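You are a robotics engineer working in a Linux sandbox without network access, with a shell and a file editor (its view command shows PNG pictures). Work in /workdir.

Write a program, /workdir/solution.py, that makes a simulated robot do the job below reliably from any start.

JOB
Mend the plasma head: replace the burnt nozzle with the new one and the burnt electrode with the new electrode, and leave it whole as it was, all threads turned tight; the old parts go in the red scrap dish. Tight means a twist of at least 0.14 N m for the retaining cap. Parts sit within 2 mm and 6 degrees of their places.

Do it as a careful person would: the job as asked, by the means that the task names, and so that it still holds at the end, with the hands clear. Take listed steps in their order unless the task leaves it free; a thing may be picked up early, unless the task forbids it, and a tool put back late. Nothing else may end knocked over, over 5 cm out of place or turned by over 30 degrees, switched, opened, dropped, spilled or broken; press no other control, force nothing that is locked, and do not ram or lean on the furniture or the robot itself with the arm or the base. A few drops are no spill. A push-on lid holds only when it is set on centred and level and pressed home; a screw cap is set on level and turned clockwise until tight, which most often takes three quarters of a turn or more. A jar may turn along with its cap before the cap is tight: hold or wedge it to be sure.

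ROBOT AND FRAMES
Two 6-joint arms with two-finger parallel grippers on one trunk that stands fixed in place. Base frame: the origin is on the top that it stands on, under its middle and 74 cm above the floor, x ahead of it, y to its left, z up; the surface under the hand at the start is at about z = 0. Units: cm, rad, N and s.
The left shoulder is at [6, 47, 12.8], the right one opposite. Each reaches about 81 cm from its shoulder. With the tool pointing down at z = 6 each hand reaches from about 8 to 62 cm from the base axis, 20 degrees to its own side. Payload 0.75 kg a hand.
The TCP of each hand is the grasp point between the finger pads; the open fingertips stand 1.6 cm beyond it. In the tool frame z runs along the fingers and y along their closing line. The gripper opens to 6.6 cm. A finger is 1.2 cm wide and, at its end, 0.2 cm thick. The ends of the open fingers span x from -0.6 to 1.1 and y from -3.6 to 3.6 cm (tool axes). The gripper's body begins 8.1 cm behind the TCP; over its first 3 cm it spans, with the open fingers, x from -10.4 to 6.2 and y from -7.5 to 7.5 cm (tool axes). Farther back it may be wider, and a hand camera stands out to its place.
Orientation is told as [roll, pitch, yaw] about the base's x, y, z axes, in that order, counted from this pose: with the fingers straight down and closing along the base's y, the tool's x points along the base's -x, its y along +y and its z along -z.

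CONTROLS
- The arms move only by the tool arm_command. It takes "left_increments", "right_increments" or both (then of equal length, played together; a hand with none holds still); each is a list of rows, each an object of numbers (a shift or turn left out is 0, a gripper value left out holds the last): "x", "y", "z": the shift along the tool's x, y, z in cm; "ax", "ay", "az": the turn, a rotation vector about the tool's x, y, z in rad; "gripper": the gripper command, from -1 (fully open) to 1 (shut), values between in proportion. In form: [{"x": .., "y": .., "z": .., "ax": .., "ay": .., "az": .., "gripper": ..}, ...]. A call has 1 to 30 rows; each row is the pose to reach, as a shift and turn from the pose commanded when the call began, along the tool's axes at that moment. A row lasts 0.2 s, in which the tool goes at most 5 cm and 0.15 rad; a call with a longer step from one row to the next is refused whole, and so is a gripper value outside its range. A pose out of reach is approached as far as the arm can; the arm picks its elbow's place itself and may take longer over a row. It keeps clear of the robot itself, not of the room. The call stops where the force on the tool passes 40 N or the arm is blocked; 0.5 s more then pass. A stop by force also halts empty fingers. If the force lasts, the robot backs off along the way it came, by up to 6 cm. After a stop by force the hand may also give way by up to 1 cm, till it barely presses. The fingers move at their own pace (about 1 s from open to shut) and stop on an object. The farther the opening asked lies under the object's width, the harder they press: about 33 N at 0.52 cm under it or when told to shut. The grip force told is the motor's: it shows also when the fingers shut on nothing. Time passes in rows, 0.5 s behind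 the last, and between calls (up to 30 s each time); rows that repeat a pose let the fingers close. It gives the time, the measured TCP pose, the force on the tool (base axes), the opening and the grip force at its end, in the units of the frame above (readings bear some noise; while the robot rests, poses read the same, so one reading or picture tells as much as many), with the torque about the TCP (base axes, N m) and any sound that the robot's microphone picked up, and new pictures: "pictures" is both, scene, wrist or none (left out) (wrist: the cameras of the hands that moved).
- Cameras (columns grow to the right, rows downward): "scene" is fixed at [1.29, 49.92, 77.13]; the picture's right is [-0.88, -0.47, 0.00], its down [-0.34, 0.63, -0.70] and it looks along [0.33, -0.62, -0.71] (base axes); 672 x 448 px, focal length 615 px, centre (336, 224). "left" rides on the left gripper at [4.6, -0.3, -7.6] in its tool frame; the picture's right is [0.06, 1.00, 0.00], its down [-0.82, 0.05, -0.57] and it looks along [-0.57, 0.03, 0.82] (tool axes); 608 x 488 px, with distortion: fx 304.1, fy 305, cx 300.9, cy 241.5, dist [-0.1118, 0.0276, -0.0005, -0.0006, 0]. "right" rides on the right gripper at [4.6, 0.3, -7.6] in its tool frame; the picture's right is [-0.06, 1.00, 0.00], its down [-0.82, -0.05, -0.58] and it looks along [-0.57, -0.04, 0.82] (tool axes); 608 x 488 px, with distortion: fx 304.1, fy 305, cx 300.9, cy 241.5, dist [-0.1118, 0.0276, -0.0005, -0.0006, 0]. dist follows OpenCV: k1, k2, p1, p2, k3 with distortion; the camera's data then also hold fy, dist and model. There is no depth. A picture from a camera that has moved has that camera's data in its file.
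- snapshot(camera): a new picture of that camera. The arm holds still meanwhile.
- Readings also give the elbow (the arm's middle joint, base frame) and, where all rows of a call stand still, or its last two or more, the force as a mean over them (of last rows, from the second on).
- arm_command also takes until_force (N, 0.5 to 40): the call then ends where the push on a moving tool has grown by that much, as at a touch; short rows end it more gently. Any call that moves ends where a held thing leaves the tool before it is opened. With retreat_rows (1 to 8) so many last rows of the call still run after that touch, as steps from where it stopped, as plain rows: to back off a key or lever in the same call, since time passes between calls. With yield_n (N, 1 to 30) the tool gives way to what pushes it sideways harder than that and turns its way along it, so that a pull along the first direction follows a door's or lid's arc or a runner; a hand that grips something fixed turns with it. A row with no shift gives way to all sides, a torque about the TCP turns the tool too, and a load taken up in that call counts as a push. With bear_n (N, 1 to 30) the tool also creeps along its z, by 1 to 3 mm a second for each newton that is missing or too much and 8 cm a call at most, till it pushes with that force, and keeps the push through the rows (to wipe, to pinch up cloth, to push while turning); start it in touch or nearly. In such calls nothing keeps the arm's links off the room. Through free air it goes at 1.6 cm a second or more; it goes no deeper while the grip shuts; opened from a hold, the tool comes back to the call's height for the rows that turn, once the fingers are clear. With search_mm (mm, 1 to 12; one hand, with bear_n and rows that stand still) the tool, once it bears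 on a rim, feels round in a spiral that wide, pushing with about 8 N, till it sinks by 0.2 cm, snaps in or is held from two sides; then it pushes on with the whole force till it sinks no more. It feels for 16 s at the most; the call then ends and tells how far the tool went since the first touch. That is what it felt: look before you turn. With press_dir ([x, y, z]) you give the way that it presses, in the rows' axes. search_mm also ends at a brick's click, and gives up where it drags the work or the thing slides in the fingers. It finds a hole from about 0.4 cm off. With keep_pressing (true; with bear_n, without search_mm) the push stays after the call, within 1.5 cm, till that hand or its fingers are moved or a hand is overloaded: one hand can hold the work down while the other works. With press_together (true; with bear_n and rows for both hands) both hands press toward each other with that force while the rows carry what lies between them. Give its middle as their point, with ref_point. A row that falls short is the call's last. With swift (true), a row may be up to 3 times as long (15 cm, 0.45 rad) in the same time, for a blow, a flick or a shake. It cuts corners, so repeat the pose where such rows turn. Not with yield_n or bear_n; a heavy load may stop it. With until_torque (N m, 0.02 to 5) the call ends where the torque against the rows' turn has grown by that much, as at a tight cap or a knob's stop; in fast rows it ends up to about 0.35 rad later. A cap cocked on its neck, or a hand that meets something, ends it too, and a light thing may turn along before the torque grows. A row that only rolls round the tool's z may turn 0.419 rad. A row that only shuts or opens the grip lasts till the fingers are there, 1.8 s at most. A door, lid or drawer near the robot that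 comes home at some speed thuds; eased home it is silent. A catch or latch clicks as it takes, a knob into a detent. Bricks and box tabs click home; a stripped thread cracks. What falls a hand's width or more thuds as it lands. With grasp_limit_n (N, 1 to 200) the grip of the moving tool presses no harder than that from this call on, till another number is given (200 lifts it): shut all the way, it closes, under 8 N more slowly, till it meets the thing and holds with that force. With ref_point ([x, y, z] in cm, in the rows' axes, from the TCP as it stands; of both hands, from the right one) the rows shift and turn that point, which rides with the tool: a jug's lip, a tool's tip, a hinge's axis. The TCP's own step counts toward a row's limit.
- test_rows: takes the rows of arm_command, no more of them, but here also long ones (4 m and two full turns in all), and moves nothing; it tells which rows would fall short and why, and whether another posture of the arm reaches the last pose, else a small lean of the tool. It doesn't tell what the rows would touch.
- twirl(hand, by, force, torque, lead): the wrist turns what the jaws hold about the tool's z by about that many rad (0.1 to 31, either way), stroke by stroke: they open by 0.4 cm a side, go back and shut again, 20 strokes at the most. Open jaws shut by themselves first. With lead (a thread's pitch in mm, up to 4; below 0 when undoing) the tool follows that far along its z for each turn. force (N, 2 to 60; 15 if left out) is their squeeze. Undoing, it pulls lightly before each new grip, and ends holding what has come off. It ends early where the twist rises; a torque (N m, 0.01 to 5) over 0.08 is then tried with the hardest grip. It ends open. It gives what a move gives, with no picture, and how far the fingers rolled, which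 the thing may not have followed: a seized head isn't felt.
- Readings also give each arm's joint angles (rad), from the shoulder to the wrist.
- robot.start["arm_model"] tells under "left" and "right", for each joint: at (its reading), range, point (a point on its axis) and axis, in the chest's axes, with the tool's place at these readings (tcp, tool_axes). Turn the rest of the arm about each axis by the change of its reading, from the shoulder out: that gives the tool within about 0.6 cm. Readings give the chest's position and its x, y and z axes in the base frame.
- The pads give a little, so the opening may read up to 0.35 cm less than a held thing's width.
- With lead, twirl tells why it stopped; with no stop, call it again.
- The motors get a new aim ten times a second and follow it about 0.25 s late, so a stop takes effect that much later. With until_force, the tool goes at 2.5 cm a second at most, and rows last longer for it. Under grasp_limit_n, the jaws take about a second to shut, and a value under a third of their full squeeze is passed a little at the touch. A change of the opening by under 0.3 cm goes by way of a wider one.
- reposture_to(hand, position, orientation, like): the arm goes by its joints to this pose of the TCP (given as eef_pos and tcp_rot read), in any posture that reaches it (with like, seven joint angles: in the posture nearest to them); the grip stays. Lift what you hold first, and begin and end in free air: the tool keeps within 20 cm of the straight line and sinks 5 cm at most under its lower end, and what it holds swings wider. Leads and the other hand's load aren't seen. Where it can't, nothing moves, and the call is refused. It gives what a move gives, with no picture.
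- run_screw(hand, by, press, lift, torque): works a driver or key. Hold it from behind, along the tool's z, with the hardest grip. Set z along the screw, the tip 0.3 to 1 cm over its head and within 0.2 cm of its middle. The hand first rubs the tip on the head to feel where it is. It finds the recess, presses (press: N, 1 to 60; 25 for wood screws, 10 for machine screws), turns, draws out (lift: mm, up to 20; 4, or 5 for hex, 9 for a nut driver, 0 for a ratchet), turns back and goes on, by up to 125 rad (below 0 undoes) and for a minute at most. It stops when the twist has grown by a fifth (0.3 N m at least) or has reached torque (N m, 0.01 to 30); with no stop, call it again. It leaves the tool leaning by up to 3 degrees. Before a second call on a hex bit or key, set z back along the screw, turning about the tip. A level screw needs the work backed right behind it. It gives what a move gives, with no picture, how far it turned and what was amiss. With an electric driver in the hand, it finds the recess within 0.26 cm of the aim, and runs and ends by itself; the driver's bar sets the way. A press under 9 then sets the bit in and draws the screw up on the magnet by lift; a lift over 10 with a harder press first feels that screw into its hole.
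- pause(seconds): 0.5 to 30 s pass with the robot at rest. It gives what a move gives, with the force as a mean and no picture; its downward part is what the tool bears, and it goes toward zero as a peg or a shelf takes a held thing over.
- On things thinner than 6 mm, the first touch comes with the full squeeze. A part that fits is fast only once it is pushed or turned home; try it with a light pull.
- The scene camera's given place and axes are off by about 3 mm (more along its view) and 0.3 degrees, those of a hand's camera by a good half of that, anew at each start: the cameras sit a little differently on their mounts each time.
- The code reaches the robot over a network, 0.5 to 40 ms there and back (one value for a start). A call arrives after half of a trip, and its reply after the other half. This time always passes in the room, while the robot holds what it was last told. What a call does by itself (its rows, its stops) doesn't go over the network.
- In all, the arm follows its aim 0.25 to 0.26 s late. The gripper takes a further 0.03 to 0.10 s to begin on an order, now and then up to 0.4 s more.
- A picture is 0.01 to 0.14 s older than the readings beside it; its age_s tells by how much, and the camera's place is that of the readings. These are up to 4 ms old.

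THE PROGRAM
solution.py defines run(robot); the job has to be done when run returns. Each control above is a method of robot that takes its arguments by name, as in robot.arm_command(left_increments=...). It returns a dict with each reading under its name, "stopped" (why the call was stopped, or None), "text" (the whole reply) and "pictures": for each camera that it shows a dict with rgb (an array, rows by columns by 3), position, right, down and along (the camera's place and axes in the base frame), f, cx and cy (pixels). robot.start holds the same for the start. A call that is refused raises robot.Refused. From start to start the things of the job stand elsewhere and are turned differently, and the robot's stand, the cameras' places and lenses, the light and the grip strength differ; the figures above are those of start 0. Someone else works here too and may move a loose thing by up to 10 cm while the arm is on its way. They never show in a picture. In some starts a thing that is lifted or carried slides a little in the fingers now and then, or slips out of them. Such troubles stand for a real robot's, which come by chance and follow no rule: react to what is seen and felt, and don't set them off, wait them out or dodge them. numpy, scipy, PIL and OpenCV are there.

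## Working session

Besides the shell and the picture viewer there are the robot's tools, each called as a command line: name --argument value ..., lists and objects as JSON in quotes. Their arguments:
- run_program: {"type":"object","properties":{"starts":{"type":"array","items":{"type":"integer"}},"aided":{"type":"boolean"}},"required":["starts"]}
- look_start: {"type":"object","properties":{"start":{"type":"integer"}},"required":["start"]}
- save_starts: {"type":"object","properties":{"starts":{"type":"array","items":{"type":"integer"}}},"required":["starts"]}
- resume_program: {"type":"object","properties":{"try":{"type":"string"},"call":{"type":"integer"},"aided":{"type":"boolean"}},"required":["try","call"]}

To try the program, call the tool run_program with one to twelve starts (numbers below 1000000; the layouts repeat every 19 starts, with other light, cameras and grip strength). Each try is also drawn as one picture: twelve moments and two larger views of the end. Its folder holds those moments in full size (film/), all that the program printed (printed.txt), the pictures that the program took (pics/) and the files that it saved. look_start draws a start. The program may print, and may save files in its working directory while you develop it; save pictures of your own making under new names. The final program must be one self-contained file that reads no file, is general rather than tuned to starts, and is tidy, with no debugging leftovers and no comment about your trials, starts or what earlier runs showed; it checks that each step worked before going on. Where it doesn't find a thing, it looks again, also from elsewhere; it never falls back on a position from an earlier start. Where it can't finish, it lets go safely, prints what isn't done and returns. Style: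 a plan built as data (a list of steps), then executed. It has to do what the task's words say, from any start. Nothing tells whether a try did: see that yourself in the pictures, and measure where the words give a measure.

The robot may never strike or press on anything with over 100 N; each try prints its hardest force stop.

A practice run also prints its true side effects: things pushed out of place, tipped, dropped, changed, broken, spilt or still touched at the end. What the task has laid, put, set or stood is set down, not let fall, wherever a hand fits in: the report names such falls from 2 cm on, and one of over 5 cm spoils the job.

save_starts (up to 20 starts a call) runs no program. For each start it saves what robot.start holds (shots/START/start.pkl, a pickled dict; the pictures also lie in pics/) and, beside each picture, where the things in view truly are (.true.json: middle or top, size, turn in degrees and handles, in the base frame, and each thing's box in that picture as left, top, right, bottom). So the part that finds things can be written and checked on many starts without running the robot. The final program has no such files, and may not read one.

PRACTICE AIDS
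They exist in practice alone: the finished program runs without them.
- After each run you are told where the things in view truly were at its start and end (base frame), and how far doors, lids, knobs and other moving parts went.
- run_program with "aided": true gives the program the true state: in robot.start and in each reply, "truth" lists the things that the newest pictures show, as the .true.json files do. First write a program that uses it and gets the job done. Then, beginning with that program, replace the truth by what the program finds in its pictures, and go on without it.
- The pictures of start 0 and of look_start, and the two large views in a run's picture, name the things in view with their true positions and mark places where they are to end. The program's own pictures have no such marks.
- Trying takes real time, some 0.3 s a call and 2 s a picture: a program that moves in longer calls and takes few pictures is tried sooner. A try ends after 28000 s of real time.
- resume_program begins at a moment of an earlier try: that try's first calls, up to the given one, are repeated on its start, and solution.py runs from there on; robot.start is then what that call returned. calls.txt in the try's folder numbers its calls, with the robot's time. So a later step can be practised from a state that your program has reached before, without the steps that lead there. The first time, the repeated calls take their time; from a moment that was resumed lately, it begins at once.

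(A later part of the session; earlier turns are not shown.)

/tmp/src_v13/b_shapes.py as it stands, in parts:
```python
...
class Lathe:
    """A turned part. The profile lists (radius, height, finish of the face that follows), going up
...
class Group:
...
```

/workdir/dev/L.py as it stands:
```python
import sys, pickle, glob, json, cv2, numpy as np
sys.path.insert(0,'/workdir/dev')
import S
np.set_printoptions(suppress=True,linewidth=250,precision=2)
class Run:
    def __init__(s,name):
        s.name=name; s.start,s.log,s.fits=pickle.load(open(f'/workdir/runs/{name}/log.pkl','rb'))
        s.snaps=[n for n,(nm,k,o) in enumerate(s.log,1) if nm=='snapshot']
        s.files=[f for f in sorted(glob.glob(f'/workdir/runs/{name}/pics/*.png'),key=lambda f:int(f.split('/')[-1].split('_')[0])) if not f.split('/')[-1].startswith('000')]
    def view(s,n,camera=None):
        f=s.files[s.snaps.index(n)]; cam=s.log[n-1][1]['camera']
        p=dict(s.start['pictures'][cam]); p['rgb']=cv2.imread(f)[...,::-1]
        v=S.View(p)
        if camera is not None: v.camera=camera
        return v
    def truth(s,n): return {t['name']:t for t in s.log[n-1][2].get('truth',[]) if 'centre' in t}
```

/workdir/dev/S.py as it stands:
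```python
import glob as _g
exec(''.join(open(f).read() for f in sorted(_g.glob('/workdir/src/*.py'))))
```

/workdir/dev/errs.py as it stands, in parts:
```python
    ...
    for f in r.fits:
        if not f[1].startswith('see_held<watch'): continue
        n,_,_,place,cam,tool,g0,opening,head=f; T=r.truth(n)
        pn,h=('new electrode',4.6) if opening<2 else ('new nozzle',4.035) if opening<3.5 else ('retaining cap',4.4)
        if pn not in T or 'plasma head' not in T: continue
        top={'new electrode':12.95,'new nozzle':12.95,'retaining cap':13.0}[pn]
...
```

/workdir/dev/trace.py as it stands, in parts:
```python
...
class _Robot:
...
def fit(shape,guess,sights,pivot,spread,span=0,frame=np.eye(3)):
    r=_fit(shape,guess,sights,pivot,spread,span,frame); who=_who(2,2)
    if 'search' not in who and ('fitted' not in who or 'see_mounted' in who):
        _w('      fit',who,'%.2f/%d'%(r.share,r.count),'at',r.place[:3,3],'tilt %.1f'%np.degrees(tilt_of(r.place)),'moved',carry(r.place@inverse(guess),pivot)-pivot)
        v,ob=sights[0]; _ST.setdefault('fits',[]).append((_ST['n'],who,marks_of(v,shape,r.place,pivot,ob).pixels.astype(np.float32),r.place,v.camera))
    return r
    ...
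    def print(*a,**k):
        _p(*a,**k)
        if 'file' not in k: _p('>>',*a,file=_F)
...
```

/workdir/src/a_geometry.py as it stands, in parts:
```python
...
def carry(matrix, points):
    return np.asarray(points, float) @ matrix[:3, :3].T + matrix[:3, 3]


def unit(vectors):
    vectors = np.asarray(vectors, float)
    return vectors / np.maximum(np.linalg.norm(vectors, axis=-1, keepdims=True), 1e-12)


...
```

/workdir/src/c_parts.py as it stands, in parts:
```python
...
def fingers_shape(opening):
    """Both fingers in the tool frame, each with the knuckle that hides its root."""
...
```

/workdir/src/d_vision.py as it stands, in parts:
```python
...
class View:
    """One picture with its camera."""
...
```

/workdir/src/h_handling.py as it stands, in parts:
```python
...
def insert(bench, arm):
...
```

```bash
cd /workdir && cat > dev/replay.py <<'E'
import sys; sys.path.insert(0,'/workdir/dev')
from L import *
import os
def load(kind,per=2):
    cache=f'/tmp/held_{kind}.pkl'
    if not os.path.exists(cache):
        D=[]
        for name in sorted(os.path.basename(p) for p in glob.glob('/workdir/runs/01[2-9]_*')):
            r=Run(name); got=[]
            for f in r.fits or []:
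                if not f[1].startswith('see_held<watch') or len(f)<9: continue
                n,_,_,place,cam,tool,g0,opening,head=f; T=r.truth(n)
                pn='new electrode' if opening<2 else 'new nozzle' if opening<3.5 else 'retaining cap'
                if kind not in pn or pn not in T or 'plasma head' not in T or not 13.0<place[2,3]<14.6: continue
                p=dict(r.start['pictures'][r.log[n-1][1]['camera']]); p['rgb']=cv2.imread(r.files[r.snaps.index(n)])[...,::-1].copy()
                true=np.array(T[pn]['centre'])-np.array(T['plasma head']['centre'])*[1,1,0]+head[:3,3]
                got.append(dict(name=name,n=n,pic=p,cam=cam,tool=tool,place=place,opening=opening,head=head,true=true,tilt=T[pn]['tilt']))
            D+=got[:per]
        pickle.dump(D,open(cache,'wb'))
    D=pickle.load(open(cache,'rb'))
    for d in D: d['view']=S.View(d['pic']); d['view'].camera=d['cam']
    return D
def errors(D,shape,thick=0.0,h=4.6):
    out=[]
    for d in D:
        tool=d['tool']; ob=[(S.Group(S.HEAD,S.SWIRL_RING),d['head']),(S.fingers_shape(d['opening']-thick),tool)]
        place=d['place']
        for _ in range(3):
            f=S.fit(shape,place,[(d['view'],ob)],S.carry(tool,S.PINCH),[0.25,0.05,0.25,0.04,0.07,0.002],0,tool[:3,:3]); place=f.place
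        e=S.carry(place,h/2*S.UP)-d['true']; fw=S.unit(-tool[:3,0]*[1,1,0]); side=np.cross(S.UP,fw)
        out.append([np.arccos(-tool[2,2]),e@fw*10,e@side*10,e[2]*10,np.degrees(place[:3,2]@fw),d['tilt'],f.share])
    return np.array(out)
def report(label,o):
    s=label.ljust(26)
    for m in (o[:,0]<.3,o[:,0]>=.3):
        if m.any(): a=o[m]; s+=' | fw %4.1f±%.1f z %4.1f±%.1f pitch %4.1f±%.1f true %.1f share %.2f'%(a[:,1].mean(),a[:,1].std(),a[:,3].mean(),a[:,3].std(),a[:,4].mean(),a[:,4].std(),a[:,5].mean(),a[:,6].mean())
    print(s,flush=True)
E
cat > /tmp/d.py <<'E'
import sys; sys.path.insert(0,'/workdir/dev')
from replay import *
D=load('electrode'); print(len(D))
C,K=S.COPPER,S.DARK
def el(r=.65,band=(.525,.76),tip=S.PLAIN,foot=(.555,.1),taper=(4.03,.42),dot=.1):
    b=[(r,band[0],K),(r,band[1],C)] if band else []
    return S.Lathe((0,0,C),(foot[0],0,C),(r,foot[1],C),*b,(r,taper[0],C),(taper[1],4.6,C),(dot,4.6,tip),(0,4.6,tip),spacing=.08)
report('now',errors(D,el()))
for t in (.2,.4): report(f'thick {t}',errors(D,el(),t))
report('no band',errors(D,el(band=None)))
report('no dot',errors(D,el(tip=C)))
report('r .635',errors(D,el(r=.635)))
report('r .62',errors(D,el(r=.62)))
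E
python3 /tmp/d.py
```

```text
38
now                        | fw  1.9±0.5 z -3.5±1.0 pitch  0.6±0.5 true 1.3 share 0.69 | fw  2.1±0.4 z -0.7±1.0 pitch  0.6±0.6 true 2.0 share 0.78
thick 0.2                  | fw  1.9±0.6 z -3.4±1.0 pitch  0.6±0.5 true 1.3 share 0.79 | fw  2.0±0.4 z -0.7±0.9 pitch  0.6±0.6 true 2.0 share 0.89
thick 0.4                  | fw  1.9±0.6 z -3.4±1.0 pitch  0.6±0.5 true 1.3 share 0.85 | fw  2.1±0.4 z -0.7±0.9 pitch  0.6±0.6 true 2.0 share 0.94
no band                    | fw  1.9±0.5 z -3.4±0.9 pitch  0.6±0.5 true 1.3 share 0.65 | fw  2.2±0.4 z -0.8±1.0 pitch  0.9±0.7 true 2.0 share 0.73
no dot                     | fw  1.9±0.6 z -3.5±1.2 pitch  0.6±0.5 true 1.3 share 0.67 | fw  2.1±0.5 z -0.7±1.0 pitch  0.5±0.8 true 2.0 share 0.77
r .635                     | fw  1.2±0.5 z -2.4±1.1 pitch  0.2±0.5 true 1.3 share 0.69 | fw  0.7±0.3 z  0.2±0.9 pitch -0.8±0.6 true 2.0 share 0.76
r .62                      | fw  0.7±0.7 z -1.7±1.3 pitch -0.0±0.8 true 1.3 share 0.69 | fw -0.6±0.4 z  1.1±0.8 pitch -2.0±0.6 true 2.0 share 0.73
```

```bash
cd /workdir && cat > /tmp/d.py <<'E'
import sys; sys.path.insert(0,'/workdir/dev')
from replay import *
from multiprocessing import Pool
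D=load('electrode')
C,K=S.COPPER,S.DARK
def el(p):
    r,b0,b1,fr,fh,th,tr,h=p
    return S.Lathe((0,0,C),(fr,0,C),(r,fh,C),(r,b0,K),(r,b1,C),(r,th,C),(tr,h,C),(.1,h,S.PLAIN),(0,h,S.PLAIN),spacing=.08)
def res(p):
    o=errors(D,el(p),.4); return np.r_[o[:,1]/.5,o[:,3]/1.0,(-o[:,4]-np.sqrt(np.maximum(o[:,5]**2-.5,0)))/1.5,(1-o[:,6])*15],o
p0=np.array([.635,.525,.76,.555,.1,4.03,.42,4.6]); sd=np.array([.02,.05,.05,.05,.05,.1,.04,.03]); p=p0.copy()
with Pool(9) as P:
  for it in range(4):
    R=P.map(res,[p]+[p+.6*sd*e for e in np.eye(8)]); report(str(p.round(3)),R[0][1])
    J=np.array([(r[0]-R[0][0])/.6 for r in R[1:]]).T
    p=p+sd*np.linalg.solve(J.T@J+3*np.eye(8),-J.T@R[0][0]-3*(p-p0)/sd)
np.set_printoptions(precision=3); print(p); report('',res(p)[1])
E
nproc; OMP_NUM_THREADS=1 python3 /tmp/d.py
```

```text
2
[0.64 0.53 0.76 0.56 0.1  4.03 0.42 4.6 ] | fw  1.2±0.6 z -2.5±1.1 pitch  0.2±0.6 true 1.3 share 0.85 | fw  0.7±0.3 z  0.2±0.8 pitch -0.7±0.5 true 2.0 share 0.92
[0.63 0.55 0.77 0.53 0.09 4.02 0.38 4.63] | fw  0.0±0.7 z -0.4±1.4 pitch -0.7±0.8 true 1.3 share 0.84 | fw -0.7±0.3 z  1.1±0.9 pitch -2.6±0.6 true 2.0 share 0.92
[0.62 0.44 0.8  0.55 0.15 3.93 0.4  4.64] | fw  0.2±0.6 z -0.9±1.1 pitch -0.6±0.5 true 1.3 share 0.79 | fw -1.0±0.4 z  1.1±0.8 pitch -2.7±0.6 true 2.0 share 0.78
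[0.63 0.46 0.72 0.57 0.1  4.04 0.38 4.6 ] | fw  0.5±0.7 z -0.9±1.4 pitch -0.4±0.8 true 1.3 share 0.85 | fw  0.3±0.4 z  0.7±0.9 pitch -1.3±0.6 true 2.0 share 0.85
[0.621 0.551 0.755 0.534 0.056 3.862 0.402 4.634]
                           | fw  0.2±0.7 z -0.8±1.2 pitch -0.8±0.7 true 1.3 share 0.81 | fw -0.8±0.4 z  1.2±0.8 pitch -3.3±0.6 true 2.0 share 0.85
```

```bash
cd /workdir && cat > /tmp/d.py <<'E'
import sys; sys.path.insert(0,'/workdir/dev')
from replay import *
D=load('electrode')
C,K=S.COPPER,S.DARK
def el(p):
    r,b0,b1,fr,fh,th,tr,h=p
    return S.Lathe((0,0,C),(fr,0,C),(r,fh,C),(r,b0,K),(r,b1,C),(r,th,C),(tr,h,C),(.1,h,S.PLAIN),(0,h,S.PLAIN),spacing=.08)
for p in ([.632,.525,.76,.555,.1,4.03,.38,4.6],[.632,.525,.76,.54,.1,4.0,.38,4.6],[.635,.52,.76,.54,.1,4.0,.37,4.6],[.63,.53,.76,.54,.1,4.0,.39,4.6],[.635,.5,.76,.53,.1,3.97,.39,4.6]):
    report(str(p),errors(D,el(p),.4))
D=load('nozzle'); print(len(D))
def nz(a=1.39,b=1.475,c=1.235,t=.39,h=4.035,k=2.82):
    return S.Lathe((0,0,S.PLAIN),(a,0,C),(b,.08,C),(b,.96,C),(c,1.04,C),(c,k,C),(t,h,C),(.075,h,K),(0,h,K),spacing=.1)
report('nozzle',errors(D,nz(),0,4.035)); report('thick',errors(D,nz(),.4,4.035)); report('r-.01',errors(D,nz(1.38,1.465,1.225),.4,4.035)); report('t',errors(D,nz(t=.36),.4,4.035))
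D=load('cap'); print(len(D))
report('cap',errors(D,S.CAP,0,4.4)); report('thick',errors(D,S.CAP,.4,4.4))
E
OMP_NUM_THREADS=1 python3 /tmp/d.py
```

```text
[0.632, 0.525, 0.76, 0.555, 0.1, 4.03, 0.38, 4.6] | fw  0.5±0.7 z -0.9±1.4 pitch -0.2±0.8 true 1.3 share 0.84 | fw -0.1±0.3 z  0.9±0.9 pitch -1.4±0.6 true 2.0 share 0.92
[0.632, 0.525, 0.76, 0.54, 0.1, 4.0, 0.38, 4.6] | fw  0.4±0.7 z -0.8±1.4 pitch -0.2±0.8 true 1.3 share 0.85 | fw -0.1±0.3 z  0.9±0.9 pitch -1.4±0.6 true 2.0 share 0.92
[0.635, 0.52, 0.76, 0.54, 0.1, 4.0, 0.37, 4.6] | fw  0.7±0.8 z -1.1±1.5 pitch  0.1±0.8 true 1.3 share 0.84 | fw  0.1±0.4 z  0.8±0.9 pitch -1.1±0.7 true 2.0 share 0.90
[0.63, 0.53, 0.76, 0.54, 0.1, 4.0, 0.39, 4.6] | fw  0.4±0.7 z -0.8±1.3 pitch -0.3±0.7 true 1.3 share 0.86 | fw -0.2±0.3 z  0.9±0.9 pitch -1.5±0.6 true 2.0 share 0.92
[0.635, 0.5, 0.76, 0.53, 0.1, 3.97, 0.39, 4.6] | fw  0.7±0.7 z -1.3±1.3 pitch -0.2±0.7 true 1.3 share 0.86 | fw  0.2±0.3 z  0.6±0.9 pitch -1.0±0.6 true 2.0 share 0.86
36
nozzle                     | fw  0.6±0.5 z -1.2±0.5 pitch  0.4±2.1 true 0.8 share 0.68 | fw  0.1±0.2 z -0.1±0.3 pitch -0.3±0.5 true 0.6 share 0.76
thick                      | fw  0.6±0.4 z -1.1±0.5 pitch  0.4±2.1 true 0.8 share 0.75 | fw  0.1±0.2 z -0.1±0.3 pitch -0.3±0.5 true 0.6 share 0.88
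r-.01                      | fw  0.3±0.4 z -0.6±0.6 pitch  0.2±2.1 true 0.8 share 0.73 | fw -0.2±0.2 z  0.1±0.3 pitch -0.4±0.9 true 0.6 share 0.88
t                          | fw  0.4±0.4 z -0.7±0.5 pitch  0.2±1.9 true 0.8 share 0.73 | fw -0.2±0.3 z  0.2±0.3 pitch -0.2±0.9 true 0.6 share 0.87
28
cap                        | fw -0.2±0.7 z  0.2±0.5 pitch  0.1±0.1 true 0.5 share 0.65
thick                      | fw -0.2±0.7 z  0.2±0.5 pitch  0.1±0.1 true 0.5 share 0.65
```

```bash
cd /workdir && wc -l src/*.py && cat src/a_geometry.py src/b_shapes.py src/c_parts.py
```

```text
  103 src/a_geometry.py
  159 src/b_shapes.py
  113 src/c_parts.py
  189 src/d_vision.py
   56 src/e_finding.py
  264 src/f_arm.py
  240 src/g_bench.py
  224 src/h_handling.py
   73 src/i_turning.py
  150 src/j_plan.py
 1571 total
"""Mend the plasma head: new electrode and nozzle in, burnt ones in the scrap dish, cap tight.

Units are cm, rad and N.  Poses are 4 x 4 matrices in the base frame.  The arms' readings are only
roughly true, so every fine move is worked out from a model of the part fitted to a fresh picture.
"""
from collections import namedtuple
from contextlib import suppress
from itertools import islice

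import cv2
import numpy as np
from scipy.spatial.transform import Rotation

UP = np.array([0.0, 0.0, 1.0])
TOOL_DOWN = np.diag([-1.0, 1.0, -1.0])


# ------------------------------------------------------------------------------------------ geometry

def pose(position=(0, 0, 0), rotation=None):
    matrix = np.eye(4)
    matrix[:3, 3] = position
    if rotation is not None:
        matrix[:3, :3] = rotation
    return matrix


def turn(vector):
    return cv2.Rodrigues(np.array(vector, float))[0]


def turn_of(rotation):
    return Rotation.from_matrix(rotation).as_rotvec()


def squared(axes):
    """The nearest true rotation to axes that were given in rounded numbers."""
    return Rotation.from_matrix(axes).as_matrix()


def inverse(matrix):
    return pose(-matrix[:3, :3].T @ matrix[:3, 3], matrix[:3, :3].T)


def carry(matrix, points):
    return np.asarray(points, float) @ matrix[:3, :3].T + matrix[:3, 3]


def unit(vectors):
    vectors = np.asarray(vectors, float)
    return vectors / np.maximum(np.linalg.norm(vectors, axis=-1, keepdims=True), 1e-12)


def shifted(matrix, shift):
    return pose(shift) @ matrix


def turned_about(matrix, vector, pivot):
    rotation = turn(vector)
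    return pose(pivot - rotation @ pivot, rotation) @ matrix


def between(start, end, share):
    """The pose that share of the way along the straight move from start to end."""
    rotation = turn(share * turn_of(end[:3, :3] @ start[:3, :3].T)) @ start[:3, :3]
    return pose(start[:3, 3] + share * (end[:3, 3] - start[:3, 3]), rotation)


def stepped(start, end, longest, widest):
    """The straight move from start to end in equal steps of no more than that length and angle."""
    length = np.linalg.norm(end[:3, 3] - start[:3, 3])
    angle = np.linalg.norm(turn_of(end[:3, :3] @ start[:3, :3].T))
    count = int(np.ceil(max(length / longest, angle / widest, 1e-3)))
    return [between(start, end, (index + 1) / count) for index in range(count)]


def turn_onto(source, target):
    """The smallest rotation vector that takes one direction to another."""
    axis = np.cross(source, target)
    return unit(axis) * np.arctan2(np.linalg.norm(axis), np.dot(source, target))


def heading(yaw):
    return np.array([np.cos(yaw), np.sin(yaw), 0.0])


def bearing(start, end):
    return float(np.arctan2(end[1] - start[1], end[0] - start[0]))


def tool_rotation(yaw, lean):
    """Fingers down, then leaning so that their tips point towards the heading yaw."""
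    return turn(yaw * UP) @ turn([0, -lean, 0]) @ TOOL_DOWN


def tilt_of(matrix):
    return float(np.arccos(np.clip(matrix[2, 2], -1, 1)))


def apart(a, b):
    return float(np.hypot(a[0] - b[0], a[1] - b[1]))


# -------------------------------------------------------------------------------------------- shapes

# Each finish is the mix of red, green and blue in which it stands out from what lies around it.
PLAIN = np.zeros(3)
DARK = -np.ones(3) / 3
WHITE = np.ones(3) / 3
BRASS = np.array([0.0, 1.0, -1.0])
COPPER = np.array([1.2, -0.9, -0.3])
RED = np.array([1.0, -1.0, 0.0])
SLATE = np.array([-1.3, -0.9, 1.7])

Edges = namedtuple("Edges", "points along inward finish")


def joined(parts):
    return Edges(*(np.concatenate(field) for field in zip(*parts)))


class Lathe:
    """A turned part. The profile lists (radius, height, finish of the face that follows), going up
    the outside and down the bore."""

    def __init__(self, *profile, spacing=0.14):
        self.corners = np.array([corner[:2] for corner in profile], float)
        self.finishes = [corner[2] for corner in profile]
        self.spacing = spacing
        self.height = self.corners[:, 1].max()
        self.radius = self.corners[:, 0].max()
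        self.section = np.zeros((int(self.height * 50) + 3, int(self.radius * 50) + 3), np.uint8)
        mirrored = np.round(self.corners * 50).astype(np.int32)
        cv2.fillPoly(self.section, [mirrored], 1)
        self.section = cv2.erode(self.section, np.ones((5, 5), np.uint8))

    def holds(self, points):
        rows = np.clip(np.round(points[..., 2] * 50), -1, len(self.section) - 1).astype(int)
        columns = np.minimum(np.hypot(points[..., 0], points[..., 1]) * 50 + 0.5, self.section.shape[1] - 1)
        return self.section[rows, columns.astype(int)] > 0

    def edges(self, eye):
        faces = unit(np.roll(self.corners, -1, axis=0) - self.corners)
        found = []
        for index in range(len(self.corners)):
            found += [self._rim(index, faces, eye), self._flanks(index, faces, eye)]
        return joined(part for part in found if part)

    def _rim(self, index, faces, eye):
        radius, height = self.corners[index]
        before, after = self.finishes[index - 1], self.finishes[index]
        if radius < 0.05 or not (before.any() or after.any()):
            return None
        angles = np.linspace(0, 2 * np.pi, max(12, int(2 * np.pi * radius / self.spacing)), endpoint=False)
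        outward = np.stack([np.cos(angles), np.sin(angles), 0 * angles], axis=1)
        points = radius * outward + height * UP
        sight = unit(eye - points)
        (ar, az), (br, bz) = faces[index - 1], faces[index]
        sees_before = np.sum((az * outward - ar * UP) * sight, axis=1) > 0
        sees_after = np.sum((bz * outward - br * UP) * sight, axis=1) > 0
        both = sees_before & sees_after
        finish = np.where(both[:, None], after - before, np.where(sees_after[:, None], after, before))
        inward = np.where(sees_after[:, None], br * outward + bz * UP, -ar * outward - az * UP)
        convex = ar * bz - az * br > 0
        keep = (both | (convex & (sees_before | sees_after))) & finish.any(axis=1)
        return Edges(points[keep], np.cross(UP, outward)[keep], inward[keep], finish[keep])

    def _flanks(self, index, faces, eye):
        (radius, height), (dr, dz) = self.corners[index], faces[index]
        length = np.linalg.norm(self.corners[(index + 1) % len(self.corners)] - self.corners[index])
        if dz < 0.2 or length < 0.3 or not self.finishes[index].any():
            return None
        cosine = (radius + dr / dz * (eye[2] - height)) / max(np.hypot(eye[0], eye[1]), 1e-6)
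        if abs(cosine) > 0.97:
            return None
        steps = np.arange(0.1, length - 0.05, self.spacing)[:, None]
        ones = np.ones_like(steps)
        sides = []
        for sign in (-1, 1):
            outward = heading(np.arctan2(eye[1], eye[0]) + sign * np.arccos(cosine))
            along = dr * outward + dz * UP
            sides.append(Edges(radius * outward + height * UP + steps * along, ones * along,
                               ones * (dr * UP - dz * outward), ones * self.finishes[index]))
        return joined(sides)


class Prism:
    """A convex solid between two polygons, of which only the outline is looked for."""

    def __init__(self, bottom, top, finish=PLAIN, spacing=0.35):
        bottom, top = np.array(bottom, float), np.array(top, float)
        count = len(bottom)
        self.middle = (bottom.mean(axis=0) + top.mean(axis=0)) / 2
        following = np.roll(np.arange(count), -1)
        normals = np.vstack([np.cross(bottom[following] - bottom, top - bottom),
                             np.cross(bottom[1] - bottom[0], bottom[2] - bottom[0]),
                             np.cross(top[1] - top[0], top[2] - top[0])])
        anchors = np.vstack([bottom, bottom[:1], top[:1]])
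        self.normals = unit(normals) * np.sign(np.sum(normals * (anchors - self.middle), axis=1))[:, None]
        self.offsets = np.sum(self.normals * anchors, axis=1)
        self.seams = []
        for i, j in enumerate(following):
            self.seams += [(bottom[i], bottom[j], i, count), (top[i], top[j], i, count + 1),
                           (bottom[j], top[j], i, j)]
        self.finish, self.spacing = finish, spacing

    def holds(self, points):
        return (points @ self.normals.T < self.offsets - 0.04).all(axis=-1)

    def edges(self, eye):
        facing = self.normals @ eye > self.offsets
        return joined(segment(a, b, self.middle, self.finish, self.spacing)
                      for a, b, one, other in self.seams if facing[one] != facing[other])


class Decal:
    """A flat patch of another finish."""

    def __init__(self, corners, finish, spacing=0.25):
        corners = np.array(corners, float)
        self.outline = joined(segment(a, b, corners.mean(axis=0), finish, spacing)
                              for a, b in zip(corners, np.roll(corners, -1, axis=0)))

    def holds(self, points):
        return np.zeros(points.shape[:-1], bool)

    def edges(self, eye):
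        return self.outline


class Group:
    def __init__(self, *members):
        self.members = [member if isinstance(member, tuple) else (member, np.eye(4)) for member in members]

    def holds(self, points):
        return np.any([shape.holds(carry(inverse(place), points)) for shape, place in self.members], axis=0)

    def edges(self, eye):
        return joined(placed(shape.edges(carry(inverse(place), eye)), place) for shape, place in self.members)


def placed(edges, place):
    rotation = place[:3, :3].T
    return Edges(carry(place, edges.points), edges.along @ rotation, edges.inward @ rotation, edges.finish)


def segment(start, end, inside, finish, spacing):
    count = max(1, int(np.linalg.norm(end - start) / spacing)) if finish.any() else 0
    points = start + (end - start) * ((np.arange(count) + 1) / (count + 1))[:, None]
    ones = np.ones((count, 1))
    return Edges(points, ones * unit(end - start), unit(inside - points), ones * finish)


def rectangle(x0, x1, y0, y1, z):
    return [(x0, y0, z), (x1, y0, z), (x1, y1, z), (x0, y1, z)]


def box(half_x, half_y, z0, z1, finish=PLAIN):
    return Prism(rectangle(-half_x, half_x, -half_y, half_y, z0),
                 rectangle(-half_x, half_x, -half_y, half_y, z1), finish)


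# --------------------------------------------------------------------------------------------- parts

Tint = namedtuple("Tint", "hues saturation values")
COPPER_TINT = Tint((12, 33), 0.36, (0.17, 2))
BRASS_TINT = Tint((34, 54), 0.36, (0.17, 2))
RED_TINT = Tint((-14, 10), 0.33, (0.17, 2))
BURNT_TINT = Tint((-30, 45), 0.08, (0.04, 0.3))

HEAD = Group(
    box(7.02, 6.02, 0, 1.38, SLATE),
    Decal(rectangle(-4.56, 4.56, -5.88, -3.96, 1.39), WHITE),
    box(3.5, 3.5, 1, 5),
    Lathe((0, 5, PLAIN), (2.5, 5, PLAIN), (2.52, 8.01, DARK), (2.52, 8.81, PLAIN), (2.5, 10, PLAIN),
          (1.87, 10.13, BRASS), (1.87, 11.12, BRASS), (1.79, 11.2, BRASS), (1.385, 11.2, PLAIN),
          (1.385, 10, PLAIN), (0, 10, PLAIN)))
SWIRL_RING = Lathe((0.73, 10, PLAIN), (1.25, 10, PLAIN), (1.28, 11.51, RED), (1.28, 11.75, PLAIN),
                   (1.25, 11.9, PLAIN), (1.05, 11.9, PLAIN), (1.05, 12.8, PLAIN), (0.8, 12.8, DARK / 2),
                   (0.73, 12.68, DARK / 2))
CAP = Lathe((1.85, 0, PLAIN), (2.45, 0, DARK), (2.45, 2.89, DARK), (2.41, 2.91, BRASS), (1.73, 4.4, BRASS),
            (1.3, 4.4, BRASS), (1.3, 3.42, PLAIN), (1.85, 2.9, PLAIN))
CAP_SCREWED_HOME = 10.1
DISH = Prism(rectangle(-6.1, 6.1, -6.1, 6.1, 0.1), rectangle(-6.5, 6.5, -6.5, 6.5, 2.8), RED)
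DISH_FLOOR = 0.4


def nozzle_shape(finish):
    return Lathe((0, 0, PLAIN), (1.39, 0, finish), (1.475, 0.08, finish), (1.475, 0.96, finish),
                 (1.235, 1.04, finish), (1.235, 2.82, finish), (0.39, 4.035, finish), (0.075, 4.035, DARK),
                 (0, 4.035, DARK), spacing=0.1)


def electrode_shape(finish, tip):
    return Lathe((0, 0, finish), (0.555, 0, finish), (0.65, 0.1, finish), (0.65, 0.525, DARK), (0.65, 0.76, finish),
                 (0.65, 4.03, finish), (0.42, 4.6, finish), (0.1, 4.6, tip), (0, 4.6, tip), spacing=0.08)


def fingers_shape(opening):
    """Both fingers in the tool frame, each with the knuckle that hides its root."""
    members = []
    for side in (-1, 1):
        def section(x0, x1, y0, y1, z):
            return rectangle(x0, x1, side * (opening / 2 + y0), side * (opening / 2 + y1), z)
        members += [Prism(section(-0.11, 0.87, -0.01, 0.2, 1.6), section(-2.33, 2.04, 0.6, 3.03, -4.5), DARK, 0.15),
                    Prism(section(-2.33, 3.2, 0.6, 4.5, -5.2), section(-2.33, 3.2, 0.6, 4.5, -6.2))]
    return Group(*members)


def rings(corners):
    return np.array([radius * heading(angle) + height * UP
                     for radius, height in corners for angle in np.arange(16) * np.pi / 8])


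THREAD_PATCH = rings([(1.87, 10.1), (1.87, 11.2)])


def upright(yaws=(0,)):
    return [pose(rotation=turn(yaw * UP)) for yaw in yaws]


class Thing:
    """Something on the bench.  The patch outlines its tinted region; the rests are the ways it can stand."""

    def __init__(self, name, shape, tint, patch, rests, slack, least_fill):
        self.name, self.shape, self.tint, self.patch, self.rests = name, shape, tint, np.array(patch), rests
        self.slack, self.least_fill = slack, least_fill
        self.place = None

    @property
    def position(self):
        return self.place[:3, 3]


class Part(Thing):
    """A piece of the head.  Its foot goes in by way of the stops, which are heights in free air, and the pushes,
    where the head guides it, and ends at the seat.  The pinch is the height on the part at which it is held."""

    def __init__(self, name, shape, tint, patch, stops, pushes, seat, pinch, width, squeeze):
        super().__init__(name, shape, tint, rings(patch), upright(), slack=1.0, least_fill=0.4)
        self.stops, self.pushes, self.seat = stops, pushes, seat
        self.pinch, self.width, self.squeeze = pinch, width, squeeze

    @property
    def middle(self):
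        return carry(self.place, self.shape.height / 2 * UP)


def nozzle(name, finish, tint):
    shape = nozzle_shape(finish)
    return Part(name, shape, tint, shape.corners, stops=(15.6, 13.9, 13.2), pushes=(12.45, 11.85), seat=11.9,
                pinch=1.8, width=2.5, squeeze=15)


def electrode(name, finish, tint, pinch):
    shape = electrode_shape(finish, PLAIN if finish is COPPER else finish)
    return Part(name, shape, tint, shape.corners, stops=(14.0, 13.2), pushes=(12.3, 11.3, 10.5), seat=10.0,
                pinch=pinch, width=1.3, squeeze=15)


def retaining_cap():
    return Part("retaining cap", CAP, BRASS_TINT, CAP.corners[3:5], stops=(16.9, 14.6, 13.3),
                pushes=(12.0, 11.1, 10.5), seat=10.55, pinch=1.4, width=4.9, squeeze=20)


def plasma_head():
    return Thing("plasma head", HEAD, BRASS_TINT, THREAD_PATCH, upright(np.arange(24) * np.pi / 12), slack=2.0,
                 least_fill=0.15)


def scrap_dish():
    return Thing("scrap dish", DISH, RED_TINT, rectangle(-6.5, 6.5, -6.5, 6.5, 2.8) + rectangle(-6, 6, -6, 6, 0),
                 upright(np.arange(8) * np.pi / 16), slack=4.5, least_fill=0.25)
```

```bash
cd /workdir && cat src/d_vision.py src/e_finding.py
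```

```text
# -------------------------------------------------------------------------------------------- vision

class View:
    """One picture with its camera."""

    def __init__(self, picture):
        rgb = np.asarray(picture["rgb"])[..., :3].astype(np.float32)
        axes = np.array([picture["right"], picture["down"], picture["along"]], float).T
        self.camera = pose(picture["position"], squared(axes))
        self.focal = np.array([picture["f"], picture.get("fy", picture["f"])], float)
        self.centre = np.array([picture["cx"], picture["cy"]], float)
        self.lens = np.array(picture.get("dist", np.zeros(5)), float)
        self.size = np.array(rgb.shape[1::-1])
        self.rgb = cv2.GaussianBlur(rgb * (170 / self._grey(rgb)), (0, 0), 0.7)
        self.smooth = cv2.GaussianBlur(self.rgb, (0, 0), 1.5)
        self.hsv = cv2.cvtColor(self.rgb / 255, cv2.COLOR_RGB2HSV)

    @staticmethod
    def _grey(rgb):
        pixels = rgb[::4, ::4].reshape(-1, 3) + 1
        top, low = pixels.max(axis=1), pixels.min(axis=1)
        pale = (low > 0.72 * top) & (top < 250) & (top > 0.6 * np.percentile(top, 90))
        return np.median(pixels[pale] if pale.sum() > 50 else pixels, axis=0)

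    def project(self, points):
        local = carry(inverse(self.camera), points)
        depth = np.maximum(local[..., 2], 0.5)
        x, y = np.clip(local[..., 0] / depth, -2, 2), np.clip(local[..., 1] / depth, -2, 2)
        k1, k2, p1, p2, k3 = self.lens
        r2 = x * x + y * y
        radial = 1 + r2 * (k1 + r2 * (k2 + r2 * k3))
        return np.stack([x * radial + 2 * p1 * x * y + p2 * (r2 + 2 * x * x),
                         y * radial + 2 * p2 * x * y + p1 * (r2 + 2 * y * y)], axis=-1) * self.focal + self.centre

    def rays(self, pixels):
        flat = (np.asarray(pixels, float).reshape(-1, 1, 2) - self.centre) / self.focal
        flat = cv2.undistortPoints(flat, np.eye(3), self.lens).reshape(-1, 2)
        return unit(np.c_[flat, np.ones(len(flat))] @ self.camera[:3, :3].T)

    def on_level(self, pixels, height):
        rays, eye = self.rays(pixels), self.camera[:3, 3]
        return eye + rays * ((height - eye[2]) / np.minimum(rays[:, 2], -1e-3))[:, None]

    def scale_at(self, point):
        """Pixels to the cm."""
        return self.focal[0] / max(carry(inverse(self.camera), point)[2], 1.0)

    def shows(self, pixels, margin=3):
        return ((pixels > margin) & (pixels < self.size - 1 - margin)).all(axis=-1)

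    def sample(self, pixels, image=None):
        return cv2.remap(self.rgb if image is None else image, pixels.astype(np.float32), None,
                         cv2.INTER_LINEAR, borderMode=cv2.BORDER_REPLICATE)


STEPS_FROM_POINT = np.r_[0.12, 0.25, 0.4, 0.6, np.arange(0.85, 14, 0.4)]
STEPS_FROM_EYE = np.arange(3, 12, 0.5)
Marks = namedtuple("Marks", "pixels normals finish slopes")


class Fit(namedtuple("Fit", "place count total")):
    """A fitted pose, with how many of the marks that should show lie on edges."""

    @property
    def share(self):
        return self.count / max(self.total, 1)

    @property
    def merit(self):
        return self.count - 0.7 * (self.total - self.count)


def hidden(points, eye, obstacles):
    reach = np.linalg.norm(eye - points, axis=1)[:, None]
    steps = np.c_[np.minimum(STEPS_FROM_POINT, reach - 1.0), np.maximum(reach - STEPS_FROM_EYE, 1.0)]
    path = points[:, None] + unit(eye - points)[:, None] * steps[..., None]
    blocked = np.zeros(len(points), bool)
    for shape, place in obstacles:
        blocked |= shape.holds(carry(inverse(place), path)).any(axis=1)
    return blocked


def marks_of(view, shape, place, pivot, obstacles):
    """Where the shape's edges should show, and how they move with a shift and a turn about the pivot."""
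    eye = view.camera[:3, 3]
    edges = placed(shape.edges(carry(inverse(place), eye)), place)
    pixels = view.project(edges.points)
    keep = view.shows(pixels)
    keep[keep] = ~hidden(edges.points[keep], eye, [(shape, place), *obstacles])
    edges, pixels = Edges(*(field[keep] for field in edges)), pixels[keep]
    moves = np.stack([(view.project(edges.points + 1e-3 * axis) - pixels) / 1e-3 for axis in np.eye(3)], axis=2)
    along = unit(np.einsum("nij,nj->ni", moves, edges.along))
    normals = along[:, ::-1] * [-1, 1]
    normals *= np.sign(np.einsum("ni,nij,nj->n", normals, moves, edges.inward))[:, None]
    slopes = np.einsum("ni,nij->nj", normals, moves)
    return Marks(pixels, normals, edges.finish, np.c_[slopes, np.cross(edges.points - pivot, slopes)])


def edge_offsets(view, marks, width):
    """For each mark, the offset along its normal to the likeliest edge, and that edge's weight."""
    steps = np.arange(-np.ceil(2.5 * width) - 2, np.ceil(2.5 * width) + 2.1, 0.5)
    along = marks.normals[:, ::-1] * [-1, 1]
    line = marks.pixels[:, None] + marks.normals[:, None] * steps[:, None]
    colours = sum(view.sample(line + side * along[:, None]) for side in (-1, 0, 1)) / 3
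    profile = np.einsum("nsc,nc->ns", colours, marks.finish)
    rise = (profile[:, 3:] - profile[:, :-3]) / 1.5
    left, middle, right = rise[:, :-2], rise[:, 1:-1], rise[:, 2:]
    where = steps[2:-3] + 0.25 + 0.25 * (left - right) / np.minimum(left - 2 * middle + right, -1e-6)
    strength = np.where((middle >= left) & (middle > right), np.clip((middle - 2) / 10, 0, None), 0)
    score = np.sqrt(strength) * np.exp(-0.5 * np.minimum((where / width) ** 2, 60))
    rows, best = np.arange(len(score)), score.argmax(axis=1)
    weight = np.minimum(strength[rows, best], 1)
    return np.where(weight > 0, where[rows, best], 0), weight


def best_shifts(view, marks, span, count):
    """The shifts in the picture, within the span, that lay most marks on edges, each with its score."""
    smooth = view.smooth
    pick = slice(None, None, max(1, len(marks.pixels) // 150))
    pixels, normals, finish = marks.pixels[pick], marks.normals[pick], marks.finish[pick]
    steps = np.arange(-span, span + 1, 2.0)
    grid = np.stack(np.meshgrid(steps, steps), axis=-1).reshape(-1, 2)
    spots = pixels[:, None] + grid
    rise = view.sample(spots + 1.5 * normals[:, None], smooth) - view.sample(spots - 1.5 * normals[:, None], smooth)
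    score = np.tanh(np.einsum("nsc,nc->ns", rise, finish) / 20).clip(-0.2, 1).mean(axis=0)
    score *= 1 - 0.15 * np.sum(grid ** 2, axis=1) / span ** 2
    table = score.reshape(len(steps), -1).astype(np.float32)
    peaks = np.flatnonzero(table >= cv2.dilate(table, np.ones((5, 5), np.uint8)))
    return [(score[peak], grid[peak]) for peak in peaks[np.argsort(-score[peaks])[:count]]]


def shortlist(view, shape, guesses, obstacles, slack, count):
    """The guesses whose outlines best meet edges once shifted by up to the slack, each with that span in pixels."""
    trials = []
    for guess in guesses:
        marks = marks_of(view, shape, guess, guess[:3, 3], obstacles)
        if len(marks.pixels) > 20:
            span = min(4 + slack * view.scale_at(guess[:3, 3]), 50)
            trials.append((best_shifts(view, marks, span, 1)[0][0], guess, span))
    return [trial[1:] for trial in sorted(trials, key=lambda trial: -trial[0])[:count]]


def refine(shape, start, guess, sights, pivot, information, widths):
    """Pull a shape onto the edges in the pictures, held back towards the guess by the information."""
    place = start
    for width in widths:
        centre = carry(place @ inverse(guess), pivot)
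        rows = []
        for view, obstacles in sights:
            marks = marks_of(view, shape, place, centre, obstacles)
            if len(marks.pixels):
                rows.append((marks.slopes, *edge_offsets(view, marks, width)))
        if not rows:
            return Fit(guess, 0, 0)
        slopes, offsets, weights = (np.concatenate(column) for column in zip(*rows))
        so_far = np.r_[centre - pivot, turn_of(place[:3, :3] @ guess[:3, :3].T)]
        step = np.zeros(6)
        for scale in (1.2 * width, 0.7 * width, 0.5 * width):
            trust = weights / (1 + ((offsets - slopes @ step) / scale) ** 2) ** 2 / (1.5 * width) ** 2
            normal = slopes.T @ (slopes * trust[:, None]) + information
            step = np.linalg.solve(normal, slopes.T @ (trust * offsets) - information @ so_far)
        place = shifted(turned_about(place, step[3:], centre), step[:3])
    agreeing = (np.abs(offsets - slopes @ step) < 1.0) & (weights > 0.15)
    return Fit(place, int(agreeing.sum()), len(agreeing))


def fit(shape, guess, sights, pivot, spread, span=0, frame=np.eye(3)):
    """Fit a shape to pictures, each given with the obstacles that may hide it.  The spread tells how far
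    the guess may be off, as three shifts and three turns about the pivot, along the axes of the frame."""
    axes = np.kron(np.eye(2), frame)
    information = axes @ np.diag(1 / np.square(spread)) @ axes.T
    starts = [guess]
    view, obstacles = sights[0]
    marks = marks_of(view, shape, guess, pivot, obstacles)
    if span and len(marks.pixels) > 10:
        normal = marks.slopes.T @ marks.slopes + 10 * information
        steps = [np.linalg.solve(normal, marks.slopes.T @ (marks.normals @ shift))
                 for _, shift in best_shifts(view, marks, span, 3)]
        starts = [shifted(turned_about(guess, step[3:], pivot), step[:3]) for step in steps]
    best = None
    for start in starts:
        result = refine(shape, start, guess, sights, pivot, information, (5, 4, 3, 2, 1.4, 1, 1))
        if best is None or result.merit > best.merit:
            best = result
        if best.share > 0.7:
            break
    return best


# ------------------------------------------------------------------------------------------- finding

BENCH_X, BENCH_Y = (0.0, 50.0), (-48.0, 48.0)
LEAST_SHARE = 0.45


def on_bench(point):
    return BENCH_X[0] < point[0] < BENCH_X[1] and BENCH_Y[0] < point[1] < BENCH_Y[1]


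def convincing(found, least_count=40):
    return found.share > LEAST_SHARE and found.count > least_count


def blobs(view, tint):
    """The middle and the area, in pixels, of each region of that tint."""
    hue, saturation, value = np.moveaxis(view.hsv, 2, 0)
    mask = (((hue - tint.hues[0]) % 360 < tint.hues[1] - tint.hues[0]) & (saturation > tint.saturation)
            & (value > tint.values[0]) & (value < tint.values[1]))
    mask = cv2.morphologyEx(mask.astype(np.uint8), cv2.MORPH_CLOSE, np.ones((3, 3), np.uint8))
    _, _, stats, middles = cv2.connectedComponentsWithStats(mask)
    return [(middle, area) for middle, area in zip(middles[1:], stats[1:, cv2.CC_STAT_AREA]) if area >= 10]


def guesses(view, thing):
    """The poses in which the thing would make one of the blobs."""
    for pixel, area in blobs(view, thing.tint):
        for rest in thing.rests:
            middle = carry(rest, thing.patch.mean(axis=0))
            spot = view.on_level(pixel, middle[2])[0]
            if on_bench(spot):
                guess = shifted(rest, spot - middle)
                outline = cv2.convexHull(view.project(carry(guess, thing.patch)).astype(np.float32))
                fill = area / max(cv2.contourArea(outline), 1.0)
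                if thing.least_fill < fill < 1.6:
                    yield guess


def search(view, thing, obstacles=()):
    """The fits of a thing anywhere in a picture, the best first."""
    spread = [thing.slack, thing.slack, 0.4, 0.02, 0.02, 0.2]
    fits = [fit(thing.shape, guess, [(view, obstacles)], guess[:3, 3], spread, span)
            for guess, span in shortlist(view, thing.shape, guesses(view, thing), (), thing.slack, 6)]
    return sorted(filter(convincing, fits), key=lambda found: -found.merit)


def room_map(view, points):
    """For a grid of points on the bench, 1 cm apart, how far the nearest thing or hidden place is."""
    pixels = view.project(points)
    _, saturation, value = np.moveaxis(view.sample(pixels, view.hsv), 2, 0)
    plain = view.shows(pixels) & (saturation < 0.14)
    level = np.median(value[plain]) if plain.any() else 1.0
    plain &= (value > 0.62 * level) & (value < 1.25 * level)
    return cv2.distanceTransform(np.pad(plain, 1).astype(np.uint8), cv2.DIST_L2, 5)[1:-1, 1:-1]
```

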